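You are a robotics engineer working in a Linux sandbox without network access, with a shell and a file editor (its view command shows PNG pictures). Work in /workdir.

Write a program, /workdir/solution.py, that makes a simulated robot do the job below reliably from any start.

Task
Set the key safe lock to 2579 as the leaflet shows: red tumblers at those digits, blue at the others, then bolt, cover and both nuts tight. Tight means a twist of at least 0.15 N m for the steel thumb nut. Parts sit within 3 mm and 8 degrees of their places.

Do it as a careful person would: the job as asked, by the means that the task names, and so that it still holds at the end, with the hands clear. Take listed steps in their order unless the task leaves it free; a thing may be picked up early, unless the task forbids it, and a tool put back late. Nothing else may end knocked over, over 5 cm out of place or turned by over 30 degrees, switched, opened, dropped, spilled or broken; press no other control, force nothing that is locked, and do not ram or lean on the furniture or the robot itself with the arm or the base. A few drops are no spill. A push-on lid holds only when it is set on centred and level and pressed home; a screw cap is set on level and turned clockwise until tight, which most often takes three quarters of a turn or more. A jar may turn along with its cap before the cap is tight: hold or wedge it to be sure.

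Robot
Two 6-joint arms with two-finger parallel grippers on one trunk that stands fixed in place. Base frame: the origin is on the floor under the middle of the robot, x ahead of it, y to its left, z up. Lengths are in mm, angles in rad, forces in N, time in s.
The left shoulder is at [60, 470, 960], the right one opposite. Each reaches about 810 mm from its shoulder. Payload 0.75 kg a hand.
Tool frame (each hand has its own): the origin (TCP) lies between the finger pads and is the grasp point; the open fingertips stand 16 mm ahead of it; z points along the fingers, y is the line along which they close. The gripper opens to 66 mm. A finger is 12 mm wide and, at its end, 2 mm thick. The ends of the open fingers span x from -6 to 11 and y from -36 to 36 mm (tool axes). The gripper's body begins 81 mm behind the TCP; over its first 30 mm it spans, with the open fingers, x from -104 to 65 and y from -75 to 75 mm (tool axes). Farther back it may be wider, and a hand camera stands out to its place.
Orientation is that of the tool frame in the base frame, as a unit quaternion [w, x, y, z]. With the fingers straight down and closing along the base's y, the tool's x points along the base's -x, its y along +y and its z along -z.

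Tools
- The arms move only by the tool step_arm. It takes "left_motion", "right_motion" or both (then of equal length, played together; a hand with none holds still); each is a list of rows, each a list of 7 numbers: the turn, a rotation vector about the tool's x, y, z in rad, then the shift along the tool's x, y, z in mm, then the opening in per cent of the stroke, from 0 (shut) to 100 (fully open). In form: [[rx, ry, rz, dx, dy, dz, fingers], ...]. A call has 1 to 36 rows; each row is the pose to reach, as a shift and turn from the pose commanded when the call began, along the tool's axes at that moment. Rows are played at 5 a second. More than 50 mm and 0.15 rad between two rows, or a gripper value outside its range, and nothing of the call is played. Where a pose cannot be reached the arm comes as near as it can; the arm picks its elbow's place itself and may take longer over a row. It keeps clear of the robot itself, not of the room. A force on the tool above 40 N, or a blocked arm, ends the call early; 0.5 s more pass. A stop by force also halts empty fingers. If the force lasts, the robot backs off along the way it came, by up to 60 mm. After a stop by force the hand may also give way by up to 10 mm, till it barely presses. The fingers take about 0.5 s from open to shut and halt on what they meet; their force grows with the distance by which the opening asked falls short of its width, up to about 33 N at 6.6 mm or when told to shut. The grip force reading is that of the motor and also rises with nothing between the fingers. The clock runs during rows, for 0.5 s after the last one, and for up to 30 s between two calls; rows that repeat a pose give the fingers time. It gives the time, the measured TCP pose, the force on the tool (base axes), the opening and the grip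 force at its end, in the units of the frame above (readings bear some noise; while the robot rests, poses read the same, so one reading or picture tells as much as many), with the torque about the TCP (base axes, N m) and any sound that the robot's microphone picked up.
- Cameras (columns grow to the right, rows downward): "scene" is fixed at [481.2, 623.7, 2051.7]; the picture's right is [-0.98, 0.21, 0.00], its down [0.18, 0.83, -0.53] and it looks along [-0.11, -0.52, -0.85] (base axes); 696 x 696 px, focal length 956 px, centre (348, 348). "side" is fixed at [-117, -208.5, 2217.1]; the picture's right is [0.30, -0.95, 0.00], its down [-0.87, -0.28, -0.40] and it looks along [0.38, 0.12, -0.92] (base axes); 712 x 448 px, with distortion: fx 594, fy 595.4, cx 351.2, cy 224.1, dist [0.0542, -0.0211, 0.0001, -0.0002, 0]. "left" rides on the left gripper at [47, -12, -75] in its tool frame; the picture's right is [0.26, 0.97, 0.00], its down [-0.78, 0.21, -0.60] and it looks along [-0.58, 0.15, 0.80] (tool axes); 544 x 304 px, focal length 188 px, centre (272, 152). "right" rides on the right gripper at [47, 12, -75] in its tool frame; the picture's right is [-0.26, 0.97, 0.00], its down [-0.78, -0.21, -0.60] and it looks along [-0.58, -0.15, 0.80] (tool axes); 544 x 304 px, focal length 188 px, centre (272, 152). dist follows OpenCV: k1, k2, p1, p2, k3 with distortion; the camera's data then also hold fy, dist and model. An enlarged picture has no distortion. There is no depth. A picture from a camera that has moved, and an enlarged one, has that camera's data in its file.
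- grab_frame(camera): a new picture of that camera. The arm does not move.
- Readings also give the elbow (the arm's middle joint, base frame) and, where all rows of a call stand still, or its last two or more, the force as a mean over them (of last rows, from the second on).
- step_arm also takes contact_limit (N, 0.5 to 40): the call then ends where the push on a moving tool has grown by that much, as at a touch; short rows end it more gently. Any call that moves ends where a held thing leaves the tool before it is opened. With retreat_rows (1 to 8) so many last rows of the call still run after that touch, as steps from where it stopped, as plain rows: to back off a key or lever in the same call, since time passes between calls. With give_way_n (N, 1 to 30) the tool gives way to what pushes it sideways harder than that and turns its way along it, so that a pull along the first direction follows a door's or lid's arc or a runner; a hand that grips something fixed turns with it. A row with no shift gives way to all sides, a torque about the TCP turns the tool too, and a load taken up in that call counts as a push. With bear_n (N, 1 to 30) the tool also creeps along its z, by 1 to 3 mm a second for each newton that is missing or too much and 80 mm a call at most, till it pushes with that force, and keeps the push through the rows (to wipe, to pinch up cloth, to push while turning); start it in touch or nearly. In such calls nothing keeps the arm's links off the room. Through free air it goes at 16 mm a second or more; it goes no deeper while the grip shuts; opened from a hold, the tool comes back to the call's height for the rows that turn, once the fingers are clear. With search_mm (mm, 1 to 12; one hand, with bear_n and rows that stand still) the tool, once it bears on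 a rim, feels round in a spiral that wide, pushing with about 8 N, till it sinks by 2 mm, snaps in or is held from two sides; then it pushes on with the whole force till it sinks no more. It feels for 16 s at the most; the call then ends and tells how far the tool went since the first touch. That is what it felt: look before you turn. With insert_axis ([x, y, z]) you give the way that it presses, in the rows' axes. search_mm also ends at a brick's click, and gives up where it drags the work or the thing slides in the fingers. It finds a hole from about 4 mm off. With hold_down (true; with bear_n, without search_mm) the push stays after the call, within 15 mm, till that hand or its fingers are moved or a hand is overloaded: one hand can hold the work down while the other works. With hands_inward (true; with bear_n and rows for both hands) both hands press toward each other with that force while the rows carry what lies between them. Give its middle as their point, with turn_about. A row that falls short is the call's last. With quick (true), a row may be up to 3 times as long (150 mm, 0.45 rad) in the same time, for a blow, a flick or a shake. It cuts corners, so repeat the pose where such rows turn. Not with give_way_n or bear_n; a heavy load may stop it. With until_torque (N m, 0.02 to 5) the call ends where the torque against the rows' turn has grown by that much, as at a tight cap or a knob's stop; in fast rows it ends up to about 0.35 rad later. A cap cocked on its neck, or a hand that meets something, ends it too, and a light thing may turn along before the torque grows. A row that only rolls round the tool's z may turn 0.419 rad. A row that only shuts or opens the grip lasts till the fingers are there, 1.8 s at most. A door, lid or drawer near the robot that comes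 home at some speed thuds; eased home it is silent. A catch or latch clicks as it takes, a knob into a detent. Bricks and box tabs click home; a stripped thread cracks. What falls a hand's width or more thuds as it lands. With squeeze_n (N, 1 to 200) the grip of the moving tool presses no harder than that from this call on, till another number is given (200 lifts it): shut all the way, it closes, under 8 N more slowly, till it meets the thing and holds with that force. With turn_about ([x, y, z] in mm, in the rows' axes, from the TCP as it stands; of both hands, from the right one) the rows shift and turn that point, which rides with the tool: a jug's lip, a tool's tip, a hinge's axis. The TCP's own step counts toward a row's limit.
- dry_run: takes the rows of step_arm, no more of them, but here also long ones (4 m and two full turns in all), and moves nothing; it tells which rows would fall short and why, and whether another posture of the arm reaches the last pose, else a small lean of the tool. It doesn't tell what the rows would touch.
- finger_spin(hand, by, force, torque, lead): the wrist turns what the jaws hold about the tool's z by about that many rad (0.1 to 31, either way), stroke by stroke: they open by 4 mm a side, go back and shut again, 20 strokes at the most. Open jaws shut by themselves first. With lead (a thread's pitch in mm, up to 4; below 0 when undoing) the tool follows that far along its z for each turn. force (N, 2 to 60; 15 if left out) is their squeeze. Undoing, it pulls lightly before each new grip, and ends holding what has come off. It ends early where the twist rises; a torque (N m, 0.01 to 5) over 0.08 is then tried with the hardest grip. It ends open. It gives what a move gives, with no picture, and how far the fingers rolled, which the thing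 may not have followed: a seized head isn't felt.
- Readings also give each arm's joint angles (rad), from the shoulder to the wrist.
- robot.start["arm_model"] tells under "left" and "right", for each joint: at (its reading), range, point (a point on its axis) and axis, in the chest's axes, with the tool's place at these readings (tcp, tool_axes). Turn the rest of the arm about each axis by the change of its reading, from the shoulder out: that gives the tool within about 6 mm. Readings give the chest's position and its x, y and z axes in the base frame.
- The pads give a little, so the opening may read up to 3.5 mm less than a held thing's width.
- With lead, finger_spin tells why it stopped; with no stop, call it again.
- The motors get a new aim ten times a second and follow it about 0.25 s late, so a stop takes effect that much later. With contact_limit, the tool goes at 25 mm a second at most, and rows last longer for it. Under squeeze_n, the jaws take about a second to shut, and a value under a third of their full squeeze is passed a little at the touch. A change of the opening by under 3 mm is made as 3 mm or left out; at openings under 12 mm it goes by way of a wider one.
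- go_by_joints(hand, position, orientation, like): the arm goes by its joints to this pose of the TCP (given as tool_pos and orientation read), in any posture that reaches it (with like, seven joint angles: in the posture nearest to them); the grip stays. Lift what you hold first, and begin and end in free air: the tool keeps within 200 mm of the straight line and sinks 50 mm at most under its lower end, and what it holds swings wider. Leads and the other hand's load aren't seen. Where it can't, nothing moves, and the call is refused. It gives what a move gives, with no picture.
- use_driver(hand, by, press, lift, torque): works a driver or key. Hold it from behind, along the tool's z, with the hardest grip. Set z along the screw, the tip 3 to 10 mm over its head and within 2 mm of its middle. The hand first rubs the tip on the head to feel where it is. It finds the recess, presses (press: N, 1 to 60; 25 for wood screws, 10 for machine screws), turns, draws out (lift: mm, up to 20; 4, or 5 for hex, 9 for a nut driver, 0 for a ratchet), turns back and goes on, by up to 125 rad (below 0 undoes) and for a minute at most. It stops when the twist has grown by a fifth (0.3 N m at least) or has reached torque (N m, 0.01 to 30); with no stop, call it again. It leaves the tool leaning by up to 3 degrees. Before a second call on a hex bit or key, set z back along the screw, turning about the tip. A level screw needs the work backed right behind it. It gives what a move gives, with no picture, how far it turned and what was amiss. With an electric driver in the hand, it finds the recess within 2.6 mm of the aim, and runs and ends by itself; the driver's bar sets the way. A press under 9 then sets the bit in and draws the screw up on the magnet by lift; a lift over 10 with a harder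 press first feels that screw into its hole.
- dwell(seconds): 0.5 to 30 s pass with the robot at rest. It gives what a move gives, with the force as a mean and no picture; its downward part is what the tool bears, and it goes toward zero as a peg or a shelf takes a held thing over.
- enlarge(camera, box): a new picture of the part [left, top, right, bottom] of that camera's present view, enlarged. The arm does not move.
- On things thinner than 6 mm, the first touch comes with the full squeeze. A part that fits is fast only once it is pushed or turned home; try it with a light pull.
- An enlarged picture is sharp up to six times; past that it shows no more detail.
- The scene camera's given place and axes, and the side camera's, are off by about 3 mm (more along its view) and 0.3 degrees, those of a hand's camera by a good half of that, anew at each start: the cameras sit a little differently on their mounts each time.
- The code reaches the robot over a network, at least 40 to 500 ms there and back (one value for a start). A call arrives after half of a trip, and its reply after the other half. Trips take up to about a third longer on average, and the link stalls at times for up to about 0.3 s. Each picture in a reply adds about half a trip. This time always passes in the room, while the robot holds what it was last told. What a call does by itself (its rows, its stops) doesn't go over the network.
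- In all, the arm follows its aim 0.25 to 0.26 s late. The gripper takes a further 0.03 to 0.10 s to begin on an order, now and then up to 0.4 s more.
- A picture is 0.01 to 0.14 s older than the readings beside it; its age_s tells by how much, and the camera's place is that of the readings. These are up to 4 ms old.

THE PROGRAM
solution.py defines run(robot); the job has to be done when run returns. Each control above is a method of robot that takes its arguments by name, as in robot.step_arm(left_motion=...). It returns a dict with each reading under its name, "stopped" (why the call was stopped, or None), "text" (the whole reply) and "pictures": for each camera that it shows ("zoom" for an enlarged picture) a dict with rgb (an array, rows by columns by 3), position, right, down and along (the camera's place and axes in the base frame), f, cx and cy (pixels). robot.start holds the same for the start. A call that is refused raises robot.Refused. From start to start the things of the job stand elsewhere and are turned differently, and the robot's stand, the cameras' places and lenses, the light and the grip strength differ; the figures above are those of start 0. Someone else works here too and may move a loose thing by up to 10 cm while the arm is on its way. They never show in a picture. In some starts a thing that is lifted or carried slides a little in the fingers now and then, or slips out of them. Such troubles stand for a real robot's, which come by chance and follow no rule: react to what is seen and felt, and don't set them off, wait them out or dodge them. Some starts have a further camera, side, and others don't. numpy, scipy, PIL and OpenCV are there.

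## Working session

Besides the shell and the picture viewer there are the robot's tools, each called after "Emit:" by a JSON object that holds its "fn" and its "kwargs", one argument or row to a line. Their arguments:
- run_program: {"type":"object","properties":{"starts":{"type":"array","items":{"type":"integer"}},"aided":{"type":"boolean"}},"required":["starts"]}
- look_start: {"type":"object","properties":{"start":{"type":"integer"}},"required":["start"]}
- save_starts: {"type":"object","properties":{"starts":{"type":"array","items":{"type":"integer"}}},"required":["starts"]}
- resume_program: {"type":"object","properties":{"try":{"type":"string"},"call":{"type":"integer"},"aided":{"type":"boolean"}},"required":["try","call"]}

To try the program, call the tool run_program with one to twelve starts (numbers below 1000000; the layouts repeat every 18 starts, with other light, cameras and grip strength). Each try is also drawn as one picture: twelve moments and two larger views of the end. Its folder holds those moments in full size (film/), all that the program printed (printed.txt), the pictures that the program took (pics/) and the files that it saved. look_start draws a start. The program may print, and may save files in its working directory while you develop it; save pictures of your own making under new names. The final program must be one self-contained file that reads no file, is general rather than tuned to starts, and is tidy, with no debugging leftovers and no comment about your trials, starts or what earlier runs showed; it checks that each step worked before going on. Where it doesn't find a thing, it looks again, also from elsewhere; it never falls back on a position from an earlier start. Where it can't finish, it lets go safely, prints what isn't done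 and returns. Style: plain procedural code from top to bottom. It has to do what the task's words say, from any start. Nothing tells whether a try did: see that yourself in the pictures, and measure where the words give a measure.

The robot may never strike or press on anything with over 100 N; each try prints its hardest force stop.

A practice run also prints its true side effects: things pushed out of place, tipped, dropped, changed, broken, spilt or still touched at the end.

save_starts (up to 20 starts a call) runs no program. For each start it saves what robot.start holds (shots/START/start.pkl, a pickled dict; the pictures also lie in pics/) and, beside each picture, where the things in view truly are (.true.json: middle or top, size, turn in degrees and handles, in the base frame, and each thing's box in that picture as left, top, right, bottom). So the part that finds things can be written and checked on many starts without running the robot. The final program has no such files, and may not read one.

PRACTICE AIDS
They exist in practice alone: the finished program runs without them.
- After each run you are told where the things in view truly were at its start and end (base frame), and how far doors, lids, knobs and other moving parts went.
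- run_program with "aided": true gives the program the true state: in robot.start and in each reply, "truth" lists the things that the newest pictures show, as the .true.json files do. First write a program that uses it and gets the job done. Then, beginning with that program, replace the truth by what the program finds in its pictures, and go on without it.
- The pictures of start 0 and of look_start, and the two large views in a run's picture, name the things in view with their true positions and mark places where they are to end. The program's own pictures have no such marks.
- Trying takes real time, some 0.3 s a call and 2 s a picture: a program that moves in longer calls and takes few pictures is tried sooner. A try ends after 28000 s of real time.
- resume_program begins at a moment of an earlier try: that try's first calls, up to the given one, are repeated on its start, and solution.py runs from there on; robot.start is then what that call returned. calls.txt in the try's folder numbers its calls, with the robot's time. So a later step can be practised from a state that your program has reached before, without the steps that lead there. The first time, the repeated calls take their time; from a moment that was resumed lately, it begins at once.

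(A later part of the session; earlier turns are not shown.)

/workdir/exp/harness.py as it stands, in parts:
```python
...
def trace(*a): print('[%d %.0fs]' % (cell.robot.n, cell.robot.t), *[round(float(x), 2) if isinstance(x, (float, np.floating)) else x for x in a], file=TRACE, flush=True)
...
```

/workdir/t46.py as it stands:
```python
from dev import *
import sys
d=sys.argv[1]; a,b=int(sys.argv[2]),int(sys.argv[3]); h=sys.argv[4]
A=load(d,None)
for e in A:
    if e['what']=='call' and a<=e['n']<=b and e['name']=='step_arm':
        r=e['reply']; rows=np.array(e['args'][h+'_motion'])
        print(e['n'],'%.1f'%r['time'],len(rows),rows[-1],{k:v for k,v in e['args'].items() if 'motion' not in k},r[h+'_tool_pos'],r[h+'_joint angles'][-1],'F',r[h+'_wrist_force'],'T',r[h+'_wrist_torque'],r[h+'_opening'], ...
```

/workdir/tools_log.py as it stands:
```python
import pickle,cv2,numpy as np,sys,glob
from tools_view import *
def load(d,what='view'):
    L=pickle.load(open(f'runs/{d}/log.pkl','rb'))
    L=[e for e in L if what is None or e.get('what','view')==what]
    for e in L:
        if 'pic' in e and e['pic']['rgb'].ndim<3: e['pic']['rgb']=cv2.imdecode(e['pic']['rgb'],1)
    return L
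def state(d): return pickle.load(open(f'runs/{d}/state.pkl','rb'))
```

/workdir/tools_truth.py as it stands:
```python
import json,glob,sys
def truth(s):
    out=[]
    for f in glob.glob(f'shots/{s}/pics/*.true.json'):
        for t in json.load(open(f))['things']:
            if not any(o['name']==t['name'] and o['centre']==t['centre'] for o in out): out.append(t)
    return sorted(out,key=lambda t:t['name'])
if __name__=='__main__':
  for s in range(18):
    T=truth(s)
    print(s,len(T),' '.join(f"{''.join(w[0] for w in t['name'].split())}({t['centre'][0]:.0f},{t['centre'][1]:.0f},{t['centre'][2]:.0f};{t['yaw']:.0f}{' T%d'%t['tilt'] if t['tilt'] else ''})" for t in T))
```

```bash
cd /workdir && sed -n '/CHECKPOINT left nut/,$p' runs/024_start53/trace.txt | grep -v "lower\|settle" | cut -c1-130 | sed -n '24,110p'; python t46.py 024_start53 884 888 right | cut -c1-200
```

```text
[813 1594s] regrip [2.21 0.04] -4.48 0.06
[822 1610s] nut 0.88 103.09 [ 0.24 -0.26 -0.25] 965.34 [0.46]
[822 1610s] regrip [-0.43 -0.11] 3.7 0.06
[829 1617s] nut 0.86 101.99 [ 0.21  0.1  -1.23] 964.11 [0.47]
[829 1617s] regrip [-1.07  0.08] -0.76 0.06
[839 1640s] stroke 0.88 2.11 True 0.05 4.77 960.88 22.0
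[847 1653s] friction -0.02
[848 1653s] nut 0.87 104.86 [-4.4  -5.73  1.41] 964.64 [0.44]
[848 1653s] regrip [3.03 6.54] -7.0 0.04
[860 1678s] nut 0.89 103.73 [-0.22 -0.19 -0.38] 964.26 [0.49]
[860 1678s] regrip [-0.19 -0.09] 6.76 0.05
[868 1686s] nut 0.88 104.31 [0.04 0.37 0.75] 965.01 [0.46]
[868 1686s] regrip [0.24 0.36] -6.13 0.04
[876 1698s] nut 0.79 93.03 [ 0.22 -0.27 -0.16] 964.85 [0.47]
[876 1698s] regrip [0.03 0.27] 4.43 0.04
[882 1703s] nut 0.84 99.75 [-0.6   0.2  -0.35] 964.5 [0.49]
[882 1703s] regrip [-0.54 -0.04] 4.22 0.04
[885 1706s] nut 0.86 101.43 [ 0.16 -0.09 -0.02] 964.48 [0.47]
[885 1706s] regrip [0.12 0.47] -1.43 0.04
[886 1708s] !! step_arm stopped in row 2 (right hand): the force on the tool passed its limit at 40 N (the readings are from after
[887 1714s] !! step_arm stopped in row 20 (right hand): the force on the tool passed its limit at 40 N (the readings are from afte
[887 1714s] stroke 0.41 2.52 False -0.06 0.0 960.92 22.0
[890 1719s] friction -0.05
[891 1719s] nut 0.89 105.68 [-1.37 -0.06  0.26] 964.33 [0.46]
[891 1719s] regrip [-0.77 -0.91] -3.76 0.03
[893 1727s] !! step_arm stopped in row 19 (right hand): the force on the tool passed its limit at 40 N (the readings are from afte
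[893 1727s] stroke 0.37 2.88 False -0.03 0.0 958.56 21.2
[896 1732s] friction -0.01
[897 1732s] nut 0.85 100.87 [-3.09 -0.42 -0.26] 963.71 [0.49]
[897 1732s] regrip [-2.09 -2.23] -6.15 0.02
[909 1771s] nut 0.79 91.26 [0.18 0.09 0.23] 963.94 [0.5]
[909 1771s] regrip [-3.74 -4.4 ] 15.17 0.02
[919 1790s] nut 0.89 105.11 [-0.19 -0.09  0.33] 964.27 [0.47]
[919 1790s] regrip [0.81 0.59] 0.11 0.04
[921 1794s] !! step_arm stopped in row 6 (right hand): the force on the tool passed its limit at 40 N (the readings are from after
[921 1794s] stroke 0.11 2.99 False -0.11 0.0 963.52 21.8
[924 1798s] friction -0.04
[925 1798s] nut 0.86 101.43 [-0.56  0.13 -0.93] 963.23 [0.48]
[925 1798s] regrip [ 0.1  -2.35] -2.08 0.03
[933 1812s] nut 0.9 106.79 [-0.29 -0.14  0.31] 963.53 [0.47]
[933 1812s] regrip [-0.04 -0.4 ] 4.37 0.03
[938 1816s] nut 0.87 100.96 [-0.2  -0.23 -0.01] 963.52 [0.48]
[938 1816s] regrip [ 0.16 -0.34] 4.67 0.03
[945 1822s] nut 0.84 99.76 [0.39 0.56 0.57] 964.09 [0.47]
[945 1822s] regrip [ 0.15 -0.27] 1.6 0.03
[946 1824s] !! step_arm stopped in row 2 (right hand): the force on the tool passed its limit at 40 N (the readings are from after
[947 1829s] !! step_arm stopped in row 20 (right hand): the force on the tool passed its limit at 40 N (the readings are from afte
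[947 1829s] stroke 0.42 3.41 False -0.02 0.0 963.33 21.8
[950 1834s] friction -0.03
[951 1834s] nut 0.84 99.11 [-0.81 -0.62 -0.29] 963.38 [0.47]
[951 1834s] regrip [-1.27 -0.4 ] -0.09 0.02
[953 1840s] !! step_arm stopped in row 10 (right hand): the force on the tool passed its limit at 40 N (the readings are from afte
[953 1840s] stroke 0.18 3.59 False -0.06 0.0 962.72 21.2
[956 1844s] friction -0.02
[957 1844s] nut 0.84 99.12 [-1.17 -0.09 -0.33] 962.88 [0.48]
[957 1844s] regrip [-1.85 -1.03] 1.36 0.02
[966 1859s] nut 0.81 96.17 [-0.37 -0.07 -0.06] 962.81 [0.47]
[966 1859s] regrip [ 0.07 -0.3 ] 0.82 0.02
[970 1871s] stroke 0.88 4.47 True 0.05 -0.9 961.66 21.2
[973 1878s] friction -0.03
[974 1878s] nut 0.84 99.12 [-0.19 -0.2   1.63] 963.56 [0.48]
[974 1878s] regrip [0.3  0.38] 0.95 0.02
[976 1886s] !! step_arm stopped in row 18 (right hand): the force on the tool passed its limit at 40 N (the readings are from afte
[976 1886s] stroke 0.34 4.81 False -0.04 0.0 960.66 21.8
[979 1890s] friction 0.03
[980 1890s] nut 0.81 95.5 [ 1.68  0.42 -1.55] 961.68 [0.51]
[980 1890s] regrip [-1.23 -1.16] 10.21 0.02
[991 1911s] nut 0.85 100.32 [-0.71  0.01 -0.14] 961.53 [0.46]
[991 1911s] regrip [ 0.22 -0.55] -3.45 0.02
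[993 1914s] !! step_arm stopped in row 4 (right hand): the force on the tool passed its limit at 40 N (the readings are from after
[993 1914s] stroke 0.02 4.83 False -0.09 0.0 961.56 21.2
[996 1918s] !! step_arm stopped in row 2 (right hand): the force on the tool passed its limit at 40 N (the readings are from after
[1000 1923s] twists [-0.02  0.08 -0.09  0.05  0.03  0.02  0.03]
[1003 1926s] friction -0.02
[1004 1926s] nut 0.88 103.82 [-1.71 -0.31  0.22] 961.73 [0.48]
[1004 1926s] regrip [-0.37 -0.25] -3.23 0.02
[1006 1929s] !! step_arm stopped in row 5 (right hand): the force on the tool passed its limit at 40 N (the readings are from afte
[1006 1929s] stroke 0.03 4.86 False -0.09 0.0 957.32 21.2
[1013 1937s] twists [0.02 0.04 0.12 0.05 0.03 0.09 0.11]
[1016 1941s] friction -0.07
[1017 1941s] nut 0.92 109.09 [-1.67 -0.32 -0.26] 961.44 [0.47]
[1017 1941s] regrip [-0.83 -0.26] -0.51 0.02
[1020 1952s] !! step_arm stopped in row 11 (right hand): the force on the tool passed its limit at 40 N (the readings are from aft
[1020 1952s] stroke 0.26 5.12 False -0.09 0.0 962.6 21.2
[1027 1960s] twists [ 0.08  0.01 -0.    0.09  0.09  0.04  0.06]
[1030 1964s] friction -0.03
[1031 1964s] nut 0.86 101.43 [-1.87 -0.87  1.12] 962.3 [0.49]
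884 1705.7 1 [ 0.    0.    0.    0.05  0.06 -0.93 53.03] {} [466.6, -68.0, 975.9] -2.777 F [10.0, 10.7, 1.3] T [-0.01, 0.08, 0.06] 35.0 0.1 
886 1707.8 2 [ 0. -0.  0.  0.  0.  0.  0.] {} [465.7, -68.2, 976.2] -2.777 F [16.2, 18.0, 8.3] T [-0.12, 0.11, 0.02] 21.8 25.0 stopped in row 2 (right hand): the force
887 1714.0 20 [0.   0.   2.64 0.   0.   0.   0.  ] {'until_torque': 0.1} [464.1, -69.3, 975.7] -0.195 F [-13.1, -13.8, -7.8] T [0.24, -0.35, -0.03] 22.0 25.3 stopped in row 20 (right hand): the forc
888 1715.3 2 [-0.    0.    0.    0.    0.    0.   53.03] {} [463.9, -69.4, 976.1] -0.202 F [-17.1, -18.5, -7.9] T [0.21, -0.35, -0.01] 35.0 0.3 
```

```bash
cd /workdir && cat > t60.py <<'E'
import pickle,re,glob,sys,numpy as np
for run in sorted(glob.glob('runs/02[34]_start*')) if len(sys.argv)<2 else ['runs/'+a for a in sys.argv[1:]]:
    L=open(run+'/trace.txt').read().split('\n')
    log={e['n']:e for e in pickle.load(open(run+'/log.pkl','rb')) if e['what']=='call'}
    cur=None;D={}
    for l in L:
        m=re.match(r'\[(\d+) (\d+)s\] (\S+) ?(.*)',l)
        if not m: continue
        n,t,k,r=int(m[1]),int(m[2]),m[3],m[4]
        if k=='CHECKPOINT': cur=r if 'nut' in r else None
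        if not cur: continue
        d=D.setdefault(cur,dict(t0=t,lean=[],elbow=[],st=[],rg=0,fs=0,hand=None,creep=np.zeros(2),tw=[],se=0))
        d['t1']=t
        if k=='plan': d['hand']=r.split()[1]
        if k=='regrip': d['lean'].append(float(r.split()[-1])); d['rg']+=1
        if k=='settle': d['se']+=1
        if k=='stroke':
            d['st'].append(float(r.split()[0])); d['elbow'].append(log[n]['reply'][d['hand']+'_joint angles'][2] if 0 else log[n]['aims'][d['hand']][2])
            if r.split()[2]=='True' and d['st'][-1]>0.05: d['tw'].append(float(r.split()[3]))
        if k=='nut' and float(r.split()[0])>0.6: d['creep']+=np.array(re.search(r'\[(.*?)\]',r)[1].split(),float)[:2]
        if k=='!!' and '40 N' in r: d['fs']+=1
    s=int(run.split('start')[1])
    for k,d in D.items():
        if d['st'] and np.median(d['elbow'])<1.0: print(run[5:],'L%d'%(s%18),k[:5],d['hand'],'time',d['t1']-d['t0'],'lean %.2f'%np.median(d['lean']),'elbow %.2f'%np.median(d['elbow']),'strokes',len(d['st']),'max %.2f'%max(d['st']),'regrips',d['rg'],'settles',d['se'],'stops',d['fs'],'tw %.2f'%np.median(d['tw']),'creep',d['creep'].round())
E
python t60.py
```

```text
023_start32 L14 left  right time 306 lean 0.04 elbow 0.62 strokes 9 max 0.88 regrips 12 settles 14 stops 0 tw 0.04 creep [3. 1.]
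023_start35 L17 left  right time 713 lean 0.08 elbow 0.58 strokes 9 max 0.88 regrips 11 settles 33 stops 0 tw 0.06 creep [-3.  1.]
023_start38 L2 left  right time 702 lean 0.02 elbow 0.67 strokes 44 max 0.88 regrips 52 settles 11 stops 0 tw 0.06 creep [-4. -3.]
023_start39 L3 left  right time 565 lean 0.07 elbow 0.60 strokes 17 max 0.88 regrips 39 settles 40 stops 0 tw 0.03 creep [2. 2.]
023_start54 L0 left  right time 284 lean 0.02 elbow 0.74 strokes 9 max 0.88 regrips 13 settles 4 stops 0 tw 0.07 creep [0. 1.]
023_start58 L4 left  left time 319 lean 0.07 elbow 0.53 strokes 8 max 0.90 regrips 12 settles 11 stops 0 tw 0.07 creep [ 0. -1.]
023_start58 L4 right right time 252 lean 0.02 elbow 0.99 strokes 9 max 0.88 regrips 9 settles 5 stops 0 tw 0.07 creep [1. 1.]
023_start59 L5 left  left time 430 lean 0.16 elbow 0.66 strokes 19 max 0.88 regrips 22 settles 13 stops 0 tw 0.08 creep [-3.  1.]
023_start59 L5 right right time 988 lean 0.26 elbow 0.55 strokes 3 max 0.21 regrips 8 settles 48 stops 0 tw 0.05 creep [-11.  17.]
023_start62 L8 right right time 310 lean 0.04 elbow 0.89 strokes 9 max 0.88 regrips 10 settles 14 stops 0 tw 0.08 creep [1. 1.]
024_start20 L2 left  right time 402 lean 0.03 elbow 0.59 strokes 9 max 0.88 regrips 14 settles 36 stops 0 tw 0.07 creep [1. 1.]
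024_start42 L6 left  right time 485 lean 0.04 elbow 1.00 strokes 10 max 0.88 regrips 12 settles 25 stops 0 tw 0.04 creep [2. 1.]
024_start49 L13 left  right time 2380 lean 0.30 elbow 0.46 strokes 62 max 0.17 regrips 174 settles 400 stops 1 tw 0.11 creep [-2. -1.]
024_start53 L17 left  right time 699 lean 0.04 elbow 0.49 strokes 17 max 0.88 regrips 38 settles 47 stops 14 tw 0.05 creep [-19.  -8.]
024_start67 L13 left  right time 1174 lean 0.28 elbow 0.68 strokes 61 max 0.14 regrips 100 settles 100 stops 0 tw 0.11 creep [-5.  5.]
024_start67 L13 right right time 321 lean 0.03 elbow 0.88 strokes 10 max 0.88 regrips 15 settles 7 stops 0 tw 0.05 creep [ 0. -1.]
024_start76 L4 left  left time 378 lean 0.07 elbow 0.54 strokes 8 max 0.90 regrips 11 settles 19 stops 0 tw 0.04 creep [-1.  1.]
024_start76 L4 right right time 300 lean 0.03 elbow 0.95 strokes 9 max 0.88 regrips 9 settles 9 stops 0 tw 0.06 creep [1. 1.]
024_start77 L5 left  left time 455 lean 0.14 elbow 0.45 strokes 10 max 0.88 regrips 15 settles 33 stops 0 tw 0.10 creep [ 3. -4.]
024_start77 L5 right right time 470 lean 0.15 elbow 0.48 strokes 11 max 0.88 regrips 20 settles 37 stops 0 tw 0.07 creep [-2. -2.]
024_start95 L5 left  left time 553 lean 0.14 elbow 0.47 strokes 12 max 0.88 regrips 24 settles 44 stops 0 tw 0.08 creep [ 1. -2.]
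024_start95 L5 right right time 2114 lean 0.25 elbow 0.81 strokes 97 max 0.21 regrips 210 settles 100 stops 1 tw 0.09 creep [18.  5.]
```

```bash
cd /workdir && cat > t61.py <<'E'
import re,glob,sys,numpy as np
for run in sorted(glob.glob('runs/02[34]_start*')) if len(sys.argv)<2 else ['runs/'+a for a in sys.argv[1:]]:
    cur=None;D={}
    for l in open(run+'/trace.txt'):
        m=re.match(r'\[(\d+) (\d+)s\] (\S+) ?(.*)',l)
        if not m: continue
        k,r=m[3],m[4]
        if k=='CHECKPOINT': cur=r if 'nut' in r else None
        if not cur: continue
        d=D.setdefault(cur,dict(run=[],fr=[],tests=[],last=(0,0)))
        if k=='stroke':
            a=r.split(); d['last']=float(a[0]),float(a[1])
            if float(a[1])<5 and float(a[0])>0.05 and abs(float(a[3]))<0.3: d['run'].append(float(a[3]))
        if k=='friction': d['fr'].append(abs(float(r)))
        if k=='twists':
            v=sorted(np.array(r.strip('[] ').split(),float)); d['tests'].append('%.2f/%.2f:%.2f'%(*d['last'],v[-3]))
    for k,d in D.items():
        if d['run']: print(run[5:8],run[14:],k[0],'run %.2f'%np.median(d['run']),'fr %.2f'%np.median(d['fr']),len(d['tests']),' '.join(d['tests'][:6]))
E
python t61.py
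```

```text
023 25 l run 0.07 fr 0.02 2 0.35/5.92:0.28 0.04/5.96:0.25
023 25 r run 0.08 fr 0.03 2 0.50/5.99:0.31 0.01/6.00:0.36
023 27 l run 0.04 fr 0.02 38 0.45/6.04:0.39 0.01/6.05:0.19 0.00/6.05:0.19 0.00/6.06:0.20 0.00/6.06:0.20 0.01/6.06:0.19
023 27 r run 0.07 fr 0.01 2 0.26/6.02:0.32 0.00/6.03:0.29
023 32 l run 0.04 fr 0.01 2 0.31/5.90:0.37 0.03/5.93:0.40
023 32 r run 0.04 fr 0.02 2 0.71/6.00:0.35 0.01/6.01:0.43
023 34 l run 0.03 fr 0.02 2 0.72/6.01:0.25 0.01/6.02:0.28
023 34 r run 0.03 fr 0.02 2 0.60/5.92:0.28 0.00/5.92:0.31
023 35 l run 0.06 fr 0.01 2 0.11/5.85:0.30 0.03/5.87:0.33
023 35 r run 0.06 fr 0.03 2 0.72/6.01:0.31 0.03/6.04:0.32
023 37 l run 0.05 fr 0.01 2 0.32/5.91:0.29 0.03/5.94:0.31
023 37 r run 0.04 fr 0.01 5 0.27/6.02:0.32 0.00/6.03:0.22 0.00/6.03:0.22 0.00/6.03:0.24 0.00/6.04:0.25
023 38 l run 0.06 fr 0.03 37 0.34/5.91:0.33 0.00/5.91:0.21 0.01/5.92:0.20 0.00/5.92:0.18 0.01/5.93:0.19 0.00/5.93:0.21
023 38 r run 0.06 fr 0.02 2 0.71/6.00:0.33 0.02/6.02:0.38
023 39 l run 0.03 fr 0.02 10 0.32/5.92:0.33 0.01/5.92:0.13 0.01/5.93:0.14 0.02/5.95:0.32 0.01/5.96:0.15 0.01/5.97:0.19
023 39 r run 0.04 fr 0.03 3 0.72/6.01:0.22 0.00/6.01:0.38 0.01/6.02:0.35
023 54 l run 0.07 fr 0.02 2 0.31/5.90:0.30 0.01/5.91:0.37
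023 54 r run 0.05 fr 0.02 2 0.61/5.91:0.27 0.01/5.92:0.32
023 58 l run 0.07 fr 0.01 2 0.59/5.90:0.29 0.01/5.91:0.30
023 58 r run 0.07 fr 0.02 2 0.72/6.01:0.32 0.03/6.04:0.35
023 59 l run 0.08 fr 0.02 2 0.79/5.90:0.37 0.00/5.90:0.44
023 59 r run 0.05 fr 0.01 0 
023 62 l run 0.05 fr 0.03 6 0.24/6.00:0.36 0.00/6.01:0.21 0.01/6.01:0.20 0.00/6.02:0.23 0.00/6.02:0.26 0.00/6.03:0.27
023 62 r run 0.08 fr 0.01 2 0.26/5.96:0.32 0.00/5.96:0.34
024 20 l run 0.07 fr 0.02 2 0.34/5.91:0.22 0.00/5.91:0.36
024 20 r run 0.06 fr 0.01 2 0.22/5.94:0.32 0.01/5.95:0.31
024 42 l run 0.04 fr 0.01 3 0.36/5.94:0.26 0.00/5.95:0.11 0.02/5.97:0.29
024 42 r run 0.05 fr 0.04 2 0.16/5.90:0.29 0.00/5.91:0.20
024 46 l run 0.06 fr 0.02 2 0.76/5.97:0.40 0.01/5.98:0.18
024 46 r run 0.04 fr 0.03 2 0.13/5.87:0.30 0.01/5.89:0.36
024 47 l run 0.06 fr 0.03 2 0.32/5.92:0.31 0.01/5.93:0.41
024 47 r run 0.04 fr 0.04 3 0.15/5.91:0.25 0.00/5.91:0.15 0.01/5.92:0.30
024 48 l run 0.04 fr 0.03 2 0.32/5.92:0.36 0.01/5.93:0.42
024 48 r run 0.04 fr 0.01 3 0.17/5.92:0.29 0.01/5.93:0.12 0.02/5.95:0.33
024 49 l run 0.13 fr 0.02 1 0.16/5.25:0.15
024 51 l run 0.04 fr 0.01 4 0.36/5.99:0.11 0.01/6.00:0.20 0.01/6.00:0.11 0.00/6.01:0.31
024 51 r run 0.04 fr 0.02 2 0.22/5.95:0.28 0.00/5.96:0.30
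024 53 l run -0.04 fr 0.02 6 0.02/4.83:0.03 0.03/4.86:0.09 0.26/5.12:0.08 0.03/5.15:0.07 0.17/6.18:0.23 0.07/6.25:0.33
024 53 r run 0.06 fr 0.03 2 0.24/5.95:0.27 0.01/5.96:0.27
024 67 l run 0.11 fr 0.02 5 0.10/5.16:0.15 0.08/5.24:0.17 0.10/5.50:0.13 0.09/5.86:0.28 0.01/5.88:0.32
024 67 r run 0.06 fr 0.03 3 0.16/5.92:0.32 0.01/5.92:0.10 0.02/5.95:0.34
024 76 l run 0.04 fr 0.03 2 0.64/5.93:0.24 0.02/5.96:0.30
024 76 r run 0.06 fr 0.03 2 0.18/5.90:0.25 0.00/5.91:0.32
024 77 l run 0.10 fr 0.02 2 0.36/5.85:0.27 0.07/5.91:0.30
024 77 r run 0.07 fr 0.02 2 0.36/6.01:0.33 0.06/6.07:0.29
024 95 l run 0.07 fr 0.03 2 0.12/5.92:0.25 0.00/5.93:0.26
024 95 r run 0.09 fr 0.02 6 0.17/5.91:0.16 0.03/5.94:0.23 0.06/6.00:0.05 0.02/6.02:0.21 0.06/6.14:0.30 0.04/6.18:0.30
```

```bash
cd /workdir && grep -E "CHECK|plan|!!|found|entered|vanish|shut|home" runs/024_start48/trace.txt | sed -n '/CHECKPOINT bolt/,$p' | cut -c1-150 | head -90
```

```text
[595 1176s] CHECKPOINT bolt
[595 1176s] plan bolt right 30.0 2.5 True [  -2.42 -329.8   -14.53] [ -1.11 -78.99   0.  ]
[605 1193s] shut [-0.49 -0.17  0.78 -9.42 -8.73  3.65] 29.2
[618 1212s] entered 13.47
[624 1218s] home bolt 0.92 106.67 [ 0.47  0.06 -0.36 -6.58  1.41 -5.68] [0.83]
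[624 1218s] CHECKPOINT cover
[630 1232s] home red tumbler at 2 0.9 148.17 [ 0.2   0.14 -0.56 -5.58  3.9  -0.09] [0.91]
[630 1232s] home red tumbler at 5 0.93 151.9 [ 0.31  0.42 -0.65 -8.19  5.62  1.2 ] [0.91]
[630 1232s] home red tumbler at 7 1.0 137.22 [-0.17  0.01 -0.28  2.28 -2.11 -2.84] [0.91]
[630 1232s] home red tumbler at 9 1.0 143.3 [-0.17 -0.28 -0.59  5.77 -3.38 -3.28] [0.91]
[630 1232s] home blue tumbler at 1 0.94 153.04 [ 0.11 -0.27 -0.85  3.45  1.35 -0.86] [0.91]
[630 1232s] home blue tumbler at 3 0.96 156.7 [ 0.26  0.14 -0.5  -3.27  3.74  0.13] [0.91]
[630 1232s] home blue tumbler at 4 0.93 153.04 [ 0.24  0.32 -0.58 -5.37  3.21  0.49] [0.91]
[630 1232s] home blue tumbler at 6 1.0 132.35 [ 0.17  0.19 -0.99 -4.19  1.86 -0.53] [0.91]
[630 1232s] home blue tumbler at 8 1.0 133.57 [ 0.27  0.17 -0.51 -4.52  3.91 -2.3 ] [0.91]
[630 1232s] home blue tumbler at 0 1.0 150.61 [ 0.05  0.3  -0.53 -5.03  3.87 -0.92] [0.91]
[630 1232s] home bolt 0.99 224.08 [ 0.29  0.49 -0.14 -2.57  6.72  3.07] [0.81]
[633 1242s] plan cover right 14 2.5 True [  28.42 -213.1   -19.44] [ 0.01 11.    9.  ]
[645 1261s] shut [-0.56 -0.68  0.21  6.79 -4.99 -0.63] 13.3
[660 1290s] entered 27.98
[665 1296s] home cover 0.95 436.32 [  0.07  -0.58  -0.     1.   -13.54   0.43] [0.83]
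[665 1296s] CHECKPOINT left nut
[665 1296s] plan nut right 22 2.61 True [ -43.92 -132.29  -20.78] [ 0.18 75.   25.5 ]
[677 1321s] shut [ 0.18  0.41 -0.24  3.22  3.63  1.81] 21.1
[696 1346s] entered 5.43
[786 1541s] !! step_arm stopped in row 16 (right hand): the torque grew by the amount asked; the commanded pose is now the measured one []
[805 1561s] !! step_arm stopped in row 3 (right hand): the torque grew by the amount asked; the commanded pose is now the measured one []
[820 1577s] home left nut 0.85 99.42 [-0.18  0.12  1.47  0.82  7.   -0.01] [0.91]
[820 1577s] CHECKPOINT right nut
[820 1577s] plan nut right 22 2.7 True [ -33.74 -214.64  -21.3 ] [ -0.3 -53.   25.5]
[832 1602s] shut [ 0.16 -0.65  0.6  -2.93 -1.77 -4.93] 21.8
[834 1607s] !! step_arm stopped in row 7 (right hand): the held thing left the tool; the commanded pose is now the measured one []
[855 1654s] found nut 0.5 [ -53.32 -202.29  -20.98] [ 0.  0. -1.]
[855 1654s] CHECKPOINT right nut
[855 1654s] plan nut right 22 14.56 False [ -53.32 -202.29  -20.98] [-95.69 -85.68 -17.  ]
[871 1709s] shut [ 1.09  2.66 -2.63 -8.81 12.46  6.98] 21.1
[873 1714s] !! step_arm stopped in row 6 (right hand): the held thing left the tool; the commanded pose is now the measured one []
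[875 1718s] CHECKPOINT right nut
[875 1718s] plan nut right 22 12.11 False [ -64.95 -189.73  -16.53] [-95.69 -85.68 -17.  ]
[890 1781s] found nut 0.5 [ -14.12 -277.59  -21.65] [ 0. -0. -1.]
[890 1781s] CHECKPOINT right nut
[890 1781s] plan nut right 22 14.97 False [ -14.12 -277.59  -21.65] [-95.69 -85.68 -17.  ]
[920 1875s] found nut 0.59 [ -14.66 -277.29  -21.09] [ 0.  0. -1.]
[920 1875s] CHECKPOINT right nut
[920 1875s] plan nut right 22 14.61 False [ -14.66 -277.29  -21.09] [-95.69 -85.68 -17.  ]
[939 1934s] shut [ 0.61  0.33 -1.65 -0.32 18.27 -8.78] 21.5
[958 1964s] CHECKPOINT right nut
[958 1964s] plan nut right 22 7.66 False [-91.99 -86.35 -16.63] [  47.76 -230.23  -20.5 ]
[962 1996s] plan nut right 22 8.06 False [-93.68 -89.15 -19.62] [  47.76 -230.23  -20.5 ]
[974 2044s] shut [ 0.08 -0.5  -0.08  2.9  -2.83  2.16] 21.8
[986 2069s] CHECKPOINT right nut
[986 2069s] plan nut right 22 2.62 True [  47.23 -229.48  -20.34] [ -0.07 -53.    25.5 ]
[990 2080s] plan nut right 22 14.31 False [  45.82 -229.9   -20.31] [-95.69 -85.68 -17.  ]
[1008 2137s] shut [ 0.87 -2.7  -0.43  5.81  4.22 -6.83] 21.5
[1024 2165s] CHECKPOINT right nut
[1024 2165s] plan nut right 22 7.64 False [-93.67 -86.73 -16.64] [  47.76 -230.23  -20.5 ]
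[1028 2198s] plan nut right 22 7.97 False [-90.39 -87.1  -18.25] [  47.76 -230.23  -20.5 ]
[1041 2246s] shut [ 0.01 -0.21  0.84  0.02  5.86 -0.2 ] 21.8
[1059 2277s] CHECKPOINT right nut
[1059 2277s] plan nut right 22 2.62 True [  47.95 -229.77  -20.28] [ -0.07 -53.    25.5 ]
[1063 2289s] plan nut right 22 14.59 False [  47.79 -228.92  -21.09] [-95.69 -85.68 -17.  ]
[1078 2345s] shut [ 2.24 -0.03 -1.35  1.95  7.17 -7.46] 21.1
[1096 2377s] CHECKPOINT right nut
[1096 2377s] plan nut right 22 7.67 False [-93.79 -86.36 -16.7 ] [  47.76 -230.23  -20.5 ]
[1100 2410s] plan nut right 22 7.94 False [-90.19 -86.94 -18.11] [  47.76 -230.23  -20.5 ]
[1110 2453s] shut [ 0.24 -0.5  -0.53  2.31 -0.59 -1.06] 21.8
[1112 2458s] !! step_arm stopped in row 6 (right hand): the held thing left the tool; the commanded pose is now the measured one []
[1114 2462s] CHECKPOINT right nut
[1114 2462s] plan nut right 22 6.79 False [ -90.4  -108.89  -13.22] [-95.14  58.32 -20.5 ]
[1125 2505s] shut [-0.6  -0.45  1.23 -3.39  2.83  0.95] 0.0
[1140 2539s] found nut 0.6 [ -68.78 -140.08  -20.36] [-0.  0.  1.]
[1140 2539s] CHECKPOINT right nut
[1140 2539s] plan nut right 22 2.65 True [ -68.78 -140.08  -20.36] [ -0.07 -53.    25.5 ]
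[1153 2566s] shut [ 1.04  0.53  1.18 -0.85  2.88 -2.82] 21.1
[1175 2598s] entered 5.35
[1284 2824s] !! step_arm stopped in row 20 (right hand): the torque grew by the amount asked; the commanded pose is now the measured one []
[1297 2839s] !! step_arm stopped in row 3 (right hand): the torque grew by the amount asked; the commanded pose is now the measured one []
[1310 2853s] !! step_arm stopped in row 4 (right hand): the torque grew by the amount asked; the commanded pose is now the measured one []
[1325 2869s] home right nut 0.75 85.27 [-0.04  0.22  1.25 -1.54  6.32  0.  ] [0.91]
```

```bash
cd /workdir && awk -F'[][ ]' '$2>=920 && $2<=1125' runs/024_start48/trace.txt | grep -v "settle\|lower" | cut -c1-150; cat show.py
```

```text
[920 1875s] found nut 0.59 [ -14.66 -277.29  -21.09] [ 0.  0. -1.]
[920 1875s] CHECKPOINT right nut
[920 1875s] plan nut right 22 14.61 False [ -14.66 -277.29  -21.09] [-95.69 -85.68 -17.  ]
[924 1914s] look nut 0.64 87.57 [0.87] [-0.16 -0.89 -0.26] [ 0. -0. -1.]
[939 1934s] shut [ 0.61  0.33 -1.65 -0.32 18.27 -8.78] 21.5
[943 1944s] hold 0.79 96.03 [ 0.34 -0.34  0.72 -6.55 45.79 -4.  ] 21.5
[958 1964s] CHECKPOINT right nut
[958 1964s] plan nut right 22 7.66 False [-91.99 -86.35 -16.63] [  47.76 -230.23  -20.5 ]
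[962 1996s] look nut 0.9 55.7 [0.47] [-1.69 -2.8  -2.99] [-1. -0.  0.]
[962 1996s] plan nut right 22 8.06 False [-93.68 -89.15 -19.62] [  47.76 -230.23  -20.5 ]
[966 2031s] look nut 0.92 55.13 [0.52] [ 0.97 -1.04  0.52] [-1. -0. -0.]
[974 2044s] shut [ 0.08 -0.5  -0.08  2.9  -2.83  2.16] 21.8
[978 2054s] hold 0.85 52.09 [ 0.85 -0.02 -0.65 -2.72 -1.66  3.64] 21.8
[986 2069s] CHECKPOINT right nut
[986 2069s] plan nut right 22 2.62 True [  47.23 -229.48  -20.34] [ -0.07 -53.    25.5 ]
[990 2080s] look nut 0.68 108.16 [0.74] [-1.42 -0.42  0.03] [ 0.   -0.01 -1.  ]
[990 2080s] plan nut right 22 14.31 False [  45.82 -229.9   -20.31] [-95.69 -85.68 -17.  ]
[994 2120s] look nut 0.65 96.82 [0.89] [ 0.18 -0.55 -0.41] [ 0.   -0.01 -1.  ]
[1008 2137s] shut [ 0.87 -2.7  -0.43  5.81  4.22 -6.83] 21.5
[1012 2149s] hold 0.76 91.45 [ 0.87 -0.27  1.75 -4.12 27.88 -1.59] 21.5
[1024 2165s] CHECKPOINT right nut
[1024 2165s] plan nut right 22 7.64 False [-93.67 -86.73 -16.64] [  47.76 -230.23  -20.5 ]
[1028 2198s] look nut 0.72 119.59 [0.52] [ 3.27 -0.37 -1.61] [-1.    0.01 -0.03]
[1028 2198s] plan nut right 22 7.97 False [-90.39 -87.1  -18.25] [  47.76 -230.23  -20.5 ]
[1032 2232s] look nut 0.98 58.71 [0.37] [ 0.83 -0.77 -0.7 ] [-1.    0.01 -0.02]
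[1041 2246s] shut [ 0.01 -0.21  0.84  0.02  5.86 -0.2 ] 21.8
[1045 2257s] hold 0.78 73.73 [  1.08  -0.06  -1.57  -1.57 -29.53   0.94] 21.8
[1059 2277s] CHECKPOINT right nut
[1059 2277s] plan nut right 22 2.62 True [  47.95 -229.77  -20.28] [ -0.07 -53.    25.5 ]
[1063 2289s] look nut 0.7 111.47 [0.7] [-0.16  0.85 -0.81] [ 0.01 -0.01 -1.  ]
[1063 2289s] plan nut right 22 14.59 False [  47.79 -228.92  -21.09] [-95.69 -85.68 -17.  ]
[1067 2330s] look nut 0.67 98.36 [0.88] [ 0.31 -1.1  -1.22] [-0. -0. -1.]
[1078 2345s] shut [ 2.24 -0.03 -1.35  1.95  7.17 -7.46] 21.1
[1082 2357s] hold 0.75 80.49 [ 0.85 -0.36 -0.   -6.55 13.3  -2.47] 21.1
[1096 2377s] CHECKPOINT right nut
[1096 2377s] plan nut right 22 7.67 False [-93.79 -86.36 -16.7 ] [  47.76 -230.23  -20.5 ]
[1100 2410s] look nut 0.58 97.53 [0.57] [ 3.6  -0.58 -1.41] [-1.    0.01 -0.02]
[1100 2410s] plan nut right 22 7.94 False [-90.19 -86.94 -18.11] [  47.76 -230.23  -20.5 ]
[1104 2443s] look nut 0.94 55.28 [0.52] [ 1.02 -0.76 -0.28] [-1.    0.01 -0.02]
[1110 2453s] shut [ 0.24 -0.5  -0.53  2.31 -0.59 -1.06] 21.8
[1112 2458s] !! step_arm stopped in row 6 (right hand): the held thing left the tool; the commanded pose is now the measured one []
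[1114 2462s] CHECKPOINT right nut
[1114 2462s] plan nut right 22 6.79 False [ -90.4  -108.89  -13.22] [-95.14  58.32 -20.5 ]
[1117 2493s] look nut 0.0 0.0 [0.] [-0.37  0.17 -0.  ] [-0.94 -0.22  0.28]
[1125 2505s] shut [-0.6  -0.45  1.23 -3.39  2.83  0.95] 0.0
from dev import *
import sys
d=sys.argv[1]; ns=list(map(int,sys.argv[2:]))
A=load(d,None); ims=[];lab=[]
try: restore(d)
except Exception: pass
for e in A:
    if e['what']=='view' and abs(e['n']) in map(abs,ns):
        if e['cam'] in SIDE: cell.arms[e['cam']].errors=e['errors']
        v=view_at(e); F=[f for f in A if f['what']=='fit' and f['n']==e['n']]
        ims.append(overlay(v,[(f['kind'],f['frame']) for f in F] if e['n'] in ns else [],dim=False)); lab.append('%d %s'%(e['n'],e['tag']))
sheet(ims,3,labels=lab)
```

```bash
cd /workdir && python - <<'E'
import subprocess
E
python show.py 024_start48 -924 -943 962 -966 -978 -990 1028 -1032 -1063
```

```text
(no output)
```

View /workdir/v/a.png

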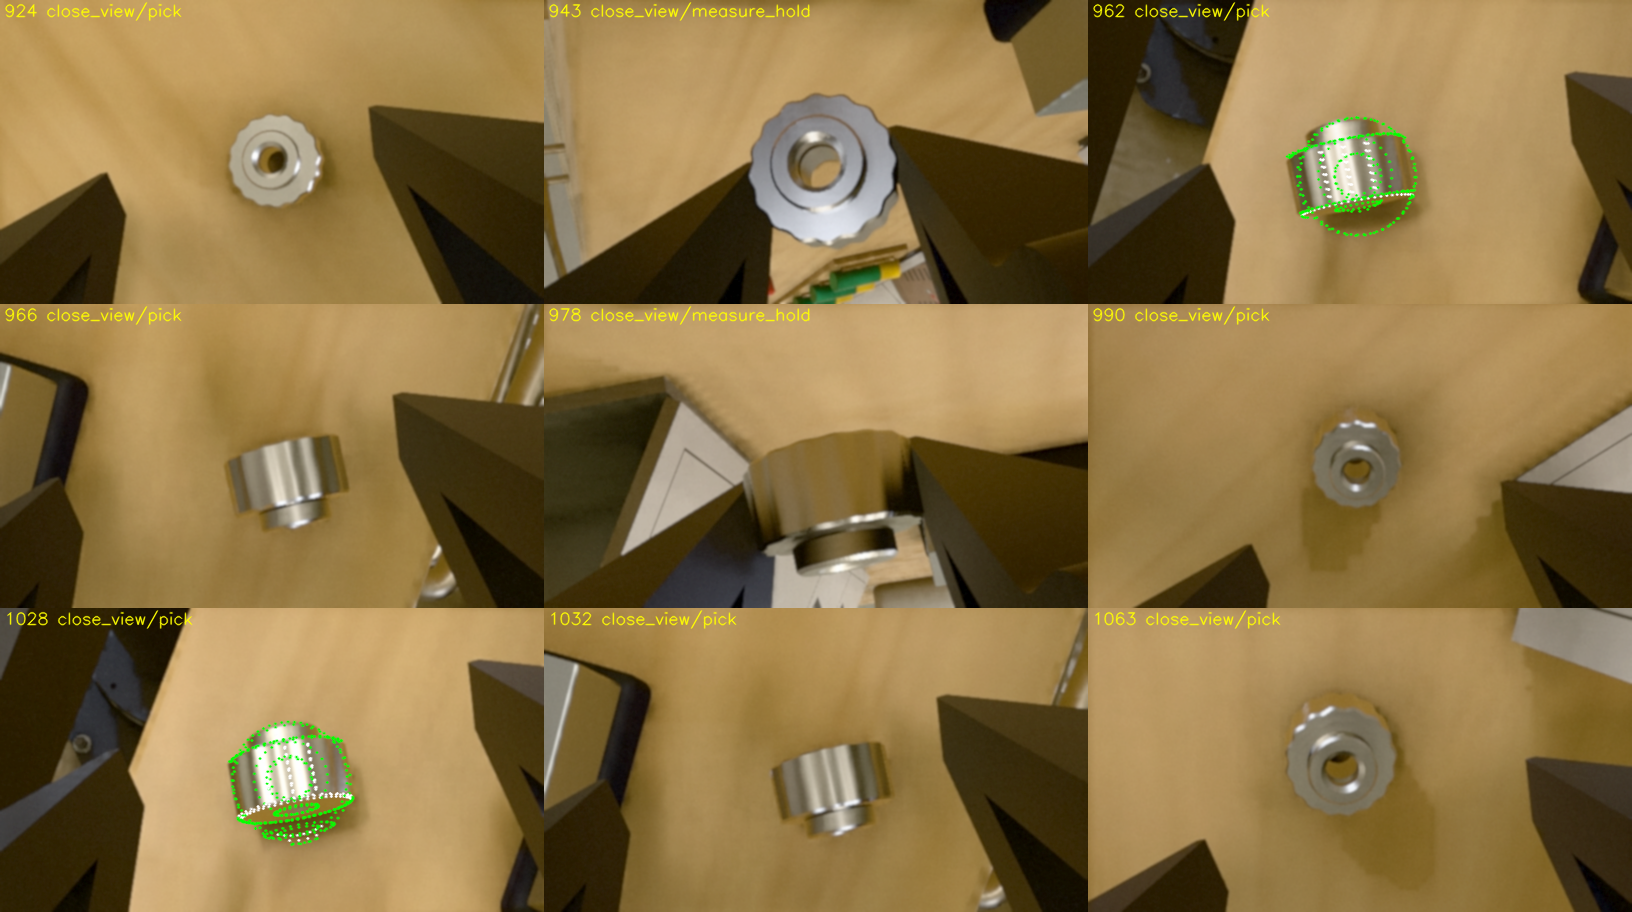

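```bash
cd /workdir && cat dev.py | head -80; cat > t62.py <<'E'
from dev import *
import sys
A=load(sys.argv[1],None)
for e in A:
    if e['what']=='fit' and e['n'] in map(int,sys.argv[2:]):
        print(e['n'],e['kind'],'exp',e['expected'][:3,3].round(1),e['expected'][:3,2].round(2),'got',e['frame'][:3,3].round(1),e['frame'][:3,2].round(2),'%.2f %.0f'%(e['share'],e['length']))
E
python t62.py 024_start48 962 966 978 1028 1032 1045 1100 1104
```

```text
import glob,pickle,cv2,numpy as np
for f in sorted(glob.glob('/workdir/src/*.py')): exec(compile(open(f).read(),f,'exec'))
from tools_view import sheet
from tools_log import load
def fresh():
    cell.wood={c:(175,130,68) for c in ("left","right","scene")}
    cell.arms={h:SimpleNamespace(errors=np.zeros(21),grip=66,joints=np.zeros(6),opening=66,sightings=[],finger_ends=None) for h in SIDE}
def view_of(e):
    if e['cam'] in SIDE: a=cell.arms[e['cam']]; a.joints=e['joints']; a.opening=e['opening']
    return as_view(e['cam'],e['pic'])
def overlay(view,items,s=1,dim=True):
    im=view.rgb.copy()
    if dim: im[view.depth<1]=im[view.depth<1]*.7+[0,30,30]
    im=cv2.resize(np.clip(im,0,255).astype(np.uint8),None,fx=s,fy=s,interpolation=cv2.INTER_CUBIC)
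    for edges,frame in items:
        if isinstance(edges,str): edges=EDGES[edges]
        p,_,_,o=facing(view,edges,frame)
        if not len(p): continue
        uv,d=project(view,mapped(frame,p)); ok=in_sight(view,uv[None],d[None])[0]
        for (u,v),k,oo in zip(uv,ok,o):
            if abs(u)<2000 and abs(v)<2000: cv2.circle(im,(int((u*s-.5)*16),int((v*s-.5)*16)),12,((0,255,0) if oo else (255,255,255)) if k else (255,0,255),-1,cv2.LINE_AA,4)
    return im
fresh()
def trace(*a):
    if VERBOSE: print(*a)
VERBOSE=[1]
def plot(panels,out='v/a.png',W=1700,H=190,marks=None):
    im=np.full((H*len(panels),W,3),255,np.uint8)
    for k,series in enumerate(panels):
        cv2.line(im,(0,k*H+H//2),(W,k*H+H//2),(200,200,200)); cv2.line(im,(0,k*H),(W,k*H),(0,0,0))
        for i,(y,c) in enumerate(zip(series,[(200,0,0),(0,0,220),(0,150,0)])):
            y=np.array(y,float); m=np.abs(y).max()+1e-9
            P=np.c_[np.linspace(60,W-10,len(y)),k*H+H/2-y/m*(H/2-6)].astype(np.int32)
            cv2.polylines(im,[P],False,c,1,cv2.LINE_AA)
            for p in P: cv2.circle(im,tuple(p),2,c,-1)
            cv2.putText(im,'%.3g'%m,(2,k*H+15+15*i),0,.45,c,1,cv2.LINE_AA)
            for j,t in (marks or {}).items(): cv2.putText(im,t,(int(P[j,0]),k*H+H-4),0,.45,(0,0,0),1,cv2.LINE_AA)
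    cv2.imwrite(out,im)
from tools_log import state
from tools_truth import truth as _truth
np.set_printoptions(precision=2,suppress=True,linewidth=170)
NAMES={'red tumbler':'red','blue tumbler':'blue','brass latch bolt':'bolt','black lock cover':'cover','steel thumb nut':'nut','tumbler block':'block','key tray':'tray','key safe door':'door'}
DOORS={0:(423,-146),1:(373,-196),2:(373,-96),3:(373,-96),4:(423,-46),5:(473,4),6:(373,-146),7:(373,-146),16:(373,-146),8:(373,4),9:(373,-196),10:(373,-196),11:(373,-196),12:(373,-196),13:(473,-96),14:(423,-146),15:(423,-296),17:(473,-146)}
def true_frame(t):
    k=NAMES[t['name']]; c=np.array(t['centre'],float); yaw=np.radians(t['yaw'])
    if k=='door': return pose([c[0],c[1],933])
    if k=='cover': return pose([c[0],c[1],c[2]-7],turn(Z*(yaw+np.pi/2)))
    if k in('block','tray'): return pose([c[0],c[1],912.5 if k=='block' else 927],turn(Z*(yaw+np.pi/2)))
    if k=='nut': return pose([c[0],c[1],c[2]+.5])
    if k in('red','blue') and c[2]<910: return pose(c,turn(Z*(yaw))@ON_WIDE_FACE)
    if k in('red','blue') and c[2]<912: return pose(c,turn(Z*(yaw+np.pi/2))@ON_NARROW_FACE)
    return pose(c,turn(Z*(yaw+np.pi/2)))
def true_things(s,door=None):
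    M=np.eye(4) if door is None else door@inverse(pose([*DOORS[s%18],933]))
    return [thing(NAMES[t['name']],M@true_frame(t)) for t in _truth(s%18) if t['name'] in NAMES and t['name']!='key safe door']
def restore(d):
    for k,v in state(d).items(): setattr(cell,k,v)
def view_at(e):
    a=cell.arms.get(e['cam'])
    if a: keep=a.joints,a.opening; a.joints,a.opening=e['joints'],e['opening']
    v=as_view(e['cam'],e['pic']); v.id=e['n']
    if a: a.joints,a.opening=keep
    return v
962 nut exp [ 287.1 -284.1  916.4] [ 0.51 -0.86  0.04] got [ 284.  -283.9  916. ] [ 0.49 -0.87  0.04] 0.61 62
962 nut exp [ 282.2 -284.5  915.7] [ 0.55 -0.84  0.  ] got [ 283.1 -283.5  913.9] [ 0.5  -0.86  0.  ] 0.72 45
962 nut exp [ 285.4 -285.7  912.4] [-0.  0.  1.] got [ 286.2 -285.4  912.6] [-0. -0.  1.] 0.57 53
962 nut exp [ 282.5 -284.4  912.4] [-0. -0. -1.] got [ 285.5 -285.2  911.9] [ 0. -0. -1.] 0.46 63
962 nut exp [ 285.2 -287.1  913.9] [-0.5   0.86 -0.  ] got [ 285.4 -286.9  913.4] [-0.5   0.86  0.  ] 0.90 56
966 nut exp [ 285.4 -286.9  913.4] [-0.5   0.86  0.  ] got [ 286.3 -287.9  913.9] [-0.51  0.86 -0.  ] 0.92 55
966 nut exp [ 284.2 -284.3  913.9] [ 0.51 -0.86  0.  ] got [ 283.8 -284.5  914.8] [ 0.5  -0.87  0.  ] 0.95 57
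978 nut exp [ 428.5 -428.6  936.3] [-0.07  0.02  1.  ] got [ 428.6 -429.6  936.1] [-0.07  0.02  1.  ] 0.85 52
978 nut exp [ 428.5 -428.6  936.3] [-0.07  0.02  1.  ] got [ 428.5 -431.   936.4] [-0.07  0.02  1.  ] 0.80 76
1028 nut exp [ 285.4 -284.5  916.4] [ 0.51 -0.86  0.03] got [ 286.7 -281.4  914.9] [ 0.51 -0.86  0.03] 0.76 94
1028 nut exp [ 286.9 -281.6  915.8] [ 0.5  -0.86 -0.  ] got [ 286.8 -281.6  915.7] [ 0.5  -0.86  0.  ] 0.66 82
1028 nut exp [ 288.3 -283.   912.2] [ 0. -0.  1.] got [ 287.7 -283.4  912.4] [ 0. -0.  1.] 0.48 49
1028 nut exp [ 285.6 -281.   912.5] [-0.  0. -1.] got [ 288.  -283.3  912.7] [-0.  0. -1.] 0.47 67
1028 nut exp [ 288.9 -285.   914.9] [-0.51  0.86 -0.03] got [ 288.7 -284.9  914.7] [-0.5   0.86 -0.03] 0.72 120
1032 nut exp [ 288.7 -284.9  914.7] [-0.5   0.86 -0.03] got [ 289.5 -285.6  914. ] [-0.5   0.86 -0.02] 0.98 59
1032 nut exp [ 287.4 -282.   914. ] [ 0.5  -0.86  0.02] got [ 287.2 -282.1  914.6] [ 0.5  -0.87  0.03] 0.94 56
1045 nut exp [ 428.5 -428.   936.9] [-0.07  0.02  1.  ] got [ 428.4 -427.6  940.1] [-0.06  0.05  1.  ] 0.47 21
1045 nut exp [ 428.5 -428.   936.9] [-0.07  0.02  1.  ] got [ 428.6 -429.9  936.9] [-0.07 -0.01  1.  ] 0.78 74
1100 nut exp [ 285.3 -284.1  916.3] [ 0.51 -0.86  0.03] got [ 286.8 -281.2  914.7] [ 0.51 -0.86  0.02] 0.69 86
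1100 nut exp [ 288.1 -283.   912.5] [-0.  0.  1.] got [ 287.4 -283.7  912. ] [0. 0. 1.] 0.49 49
1100 nut exp [ 285.2 -281.3  912.6] [ 0.  0. -1.] got [ 288.3 -283.   912.9] [-0.  0. -1.] 0.43 62
1100 nut exp [ 288.1 -283.2  916. ] [-0.68  0.73 -0.  ] got [ 289.1 -284.9  916.2] [-0.51  0.86 -0.  ] 0.61 102
1100 nut exp [ 288.9 -284.8  914.7] [-0.51  0.86 -0.02] got [ 288.9 -284.7  914.9] [-0.5   0.86 -0.02] 0.58 98
1104 nut exp [ 288.9 -284.7  914.9] [-0.5   0.86 -0.02] got [ 289.9 -285.5  914.6] [-0.5   0.86 -0.02] 0.94 55
1104 nut exp [ 287.8 -281.8  914.6] [ 0.5  -0.86  0.02] got [ 287.5 -282.   915.2] [ 0.49 -0.87  0.02] 0.91 54
```

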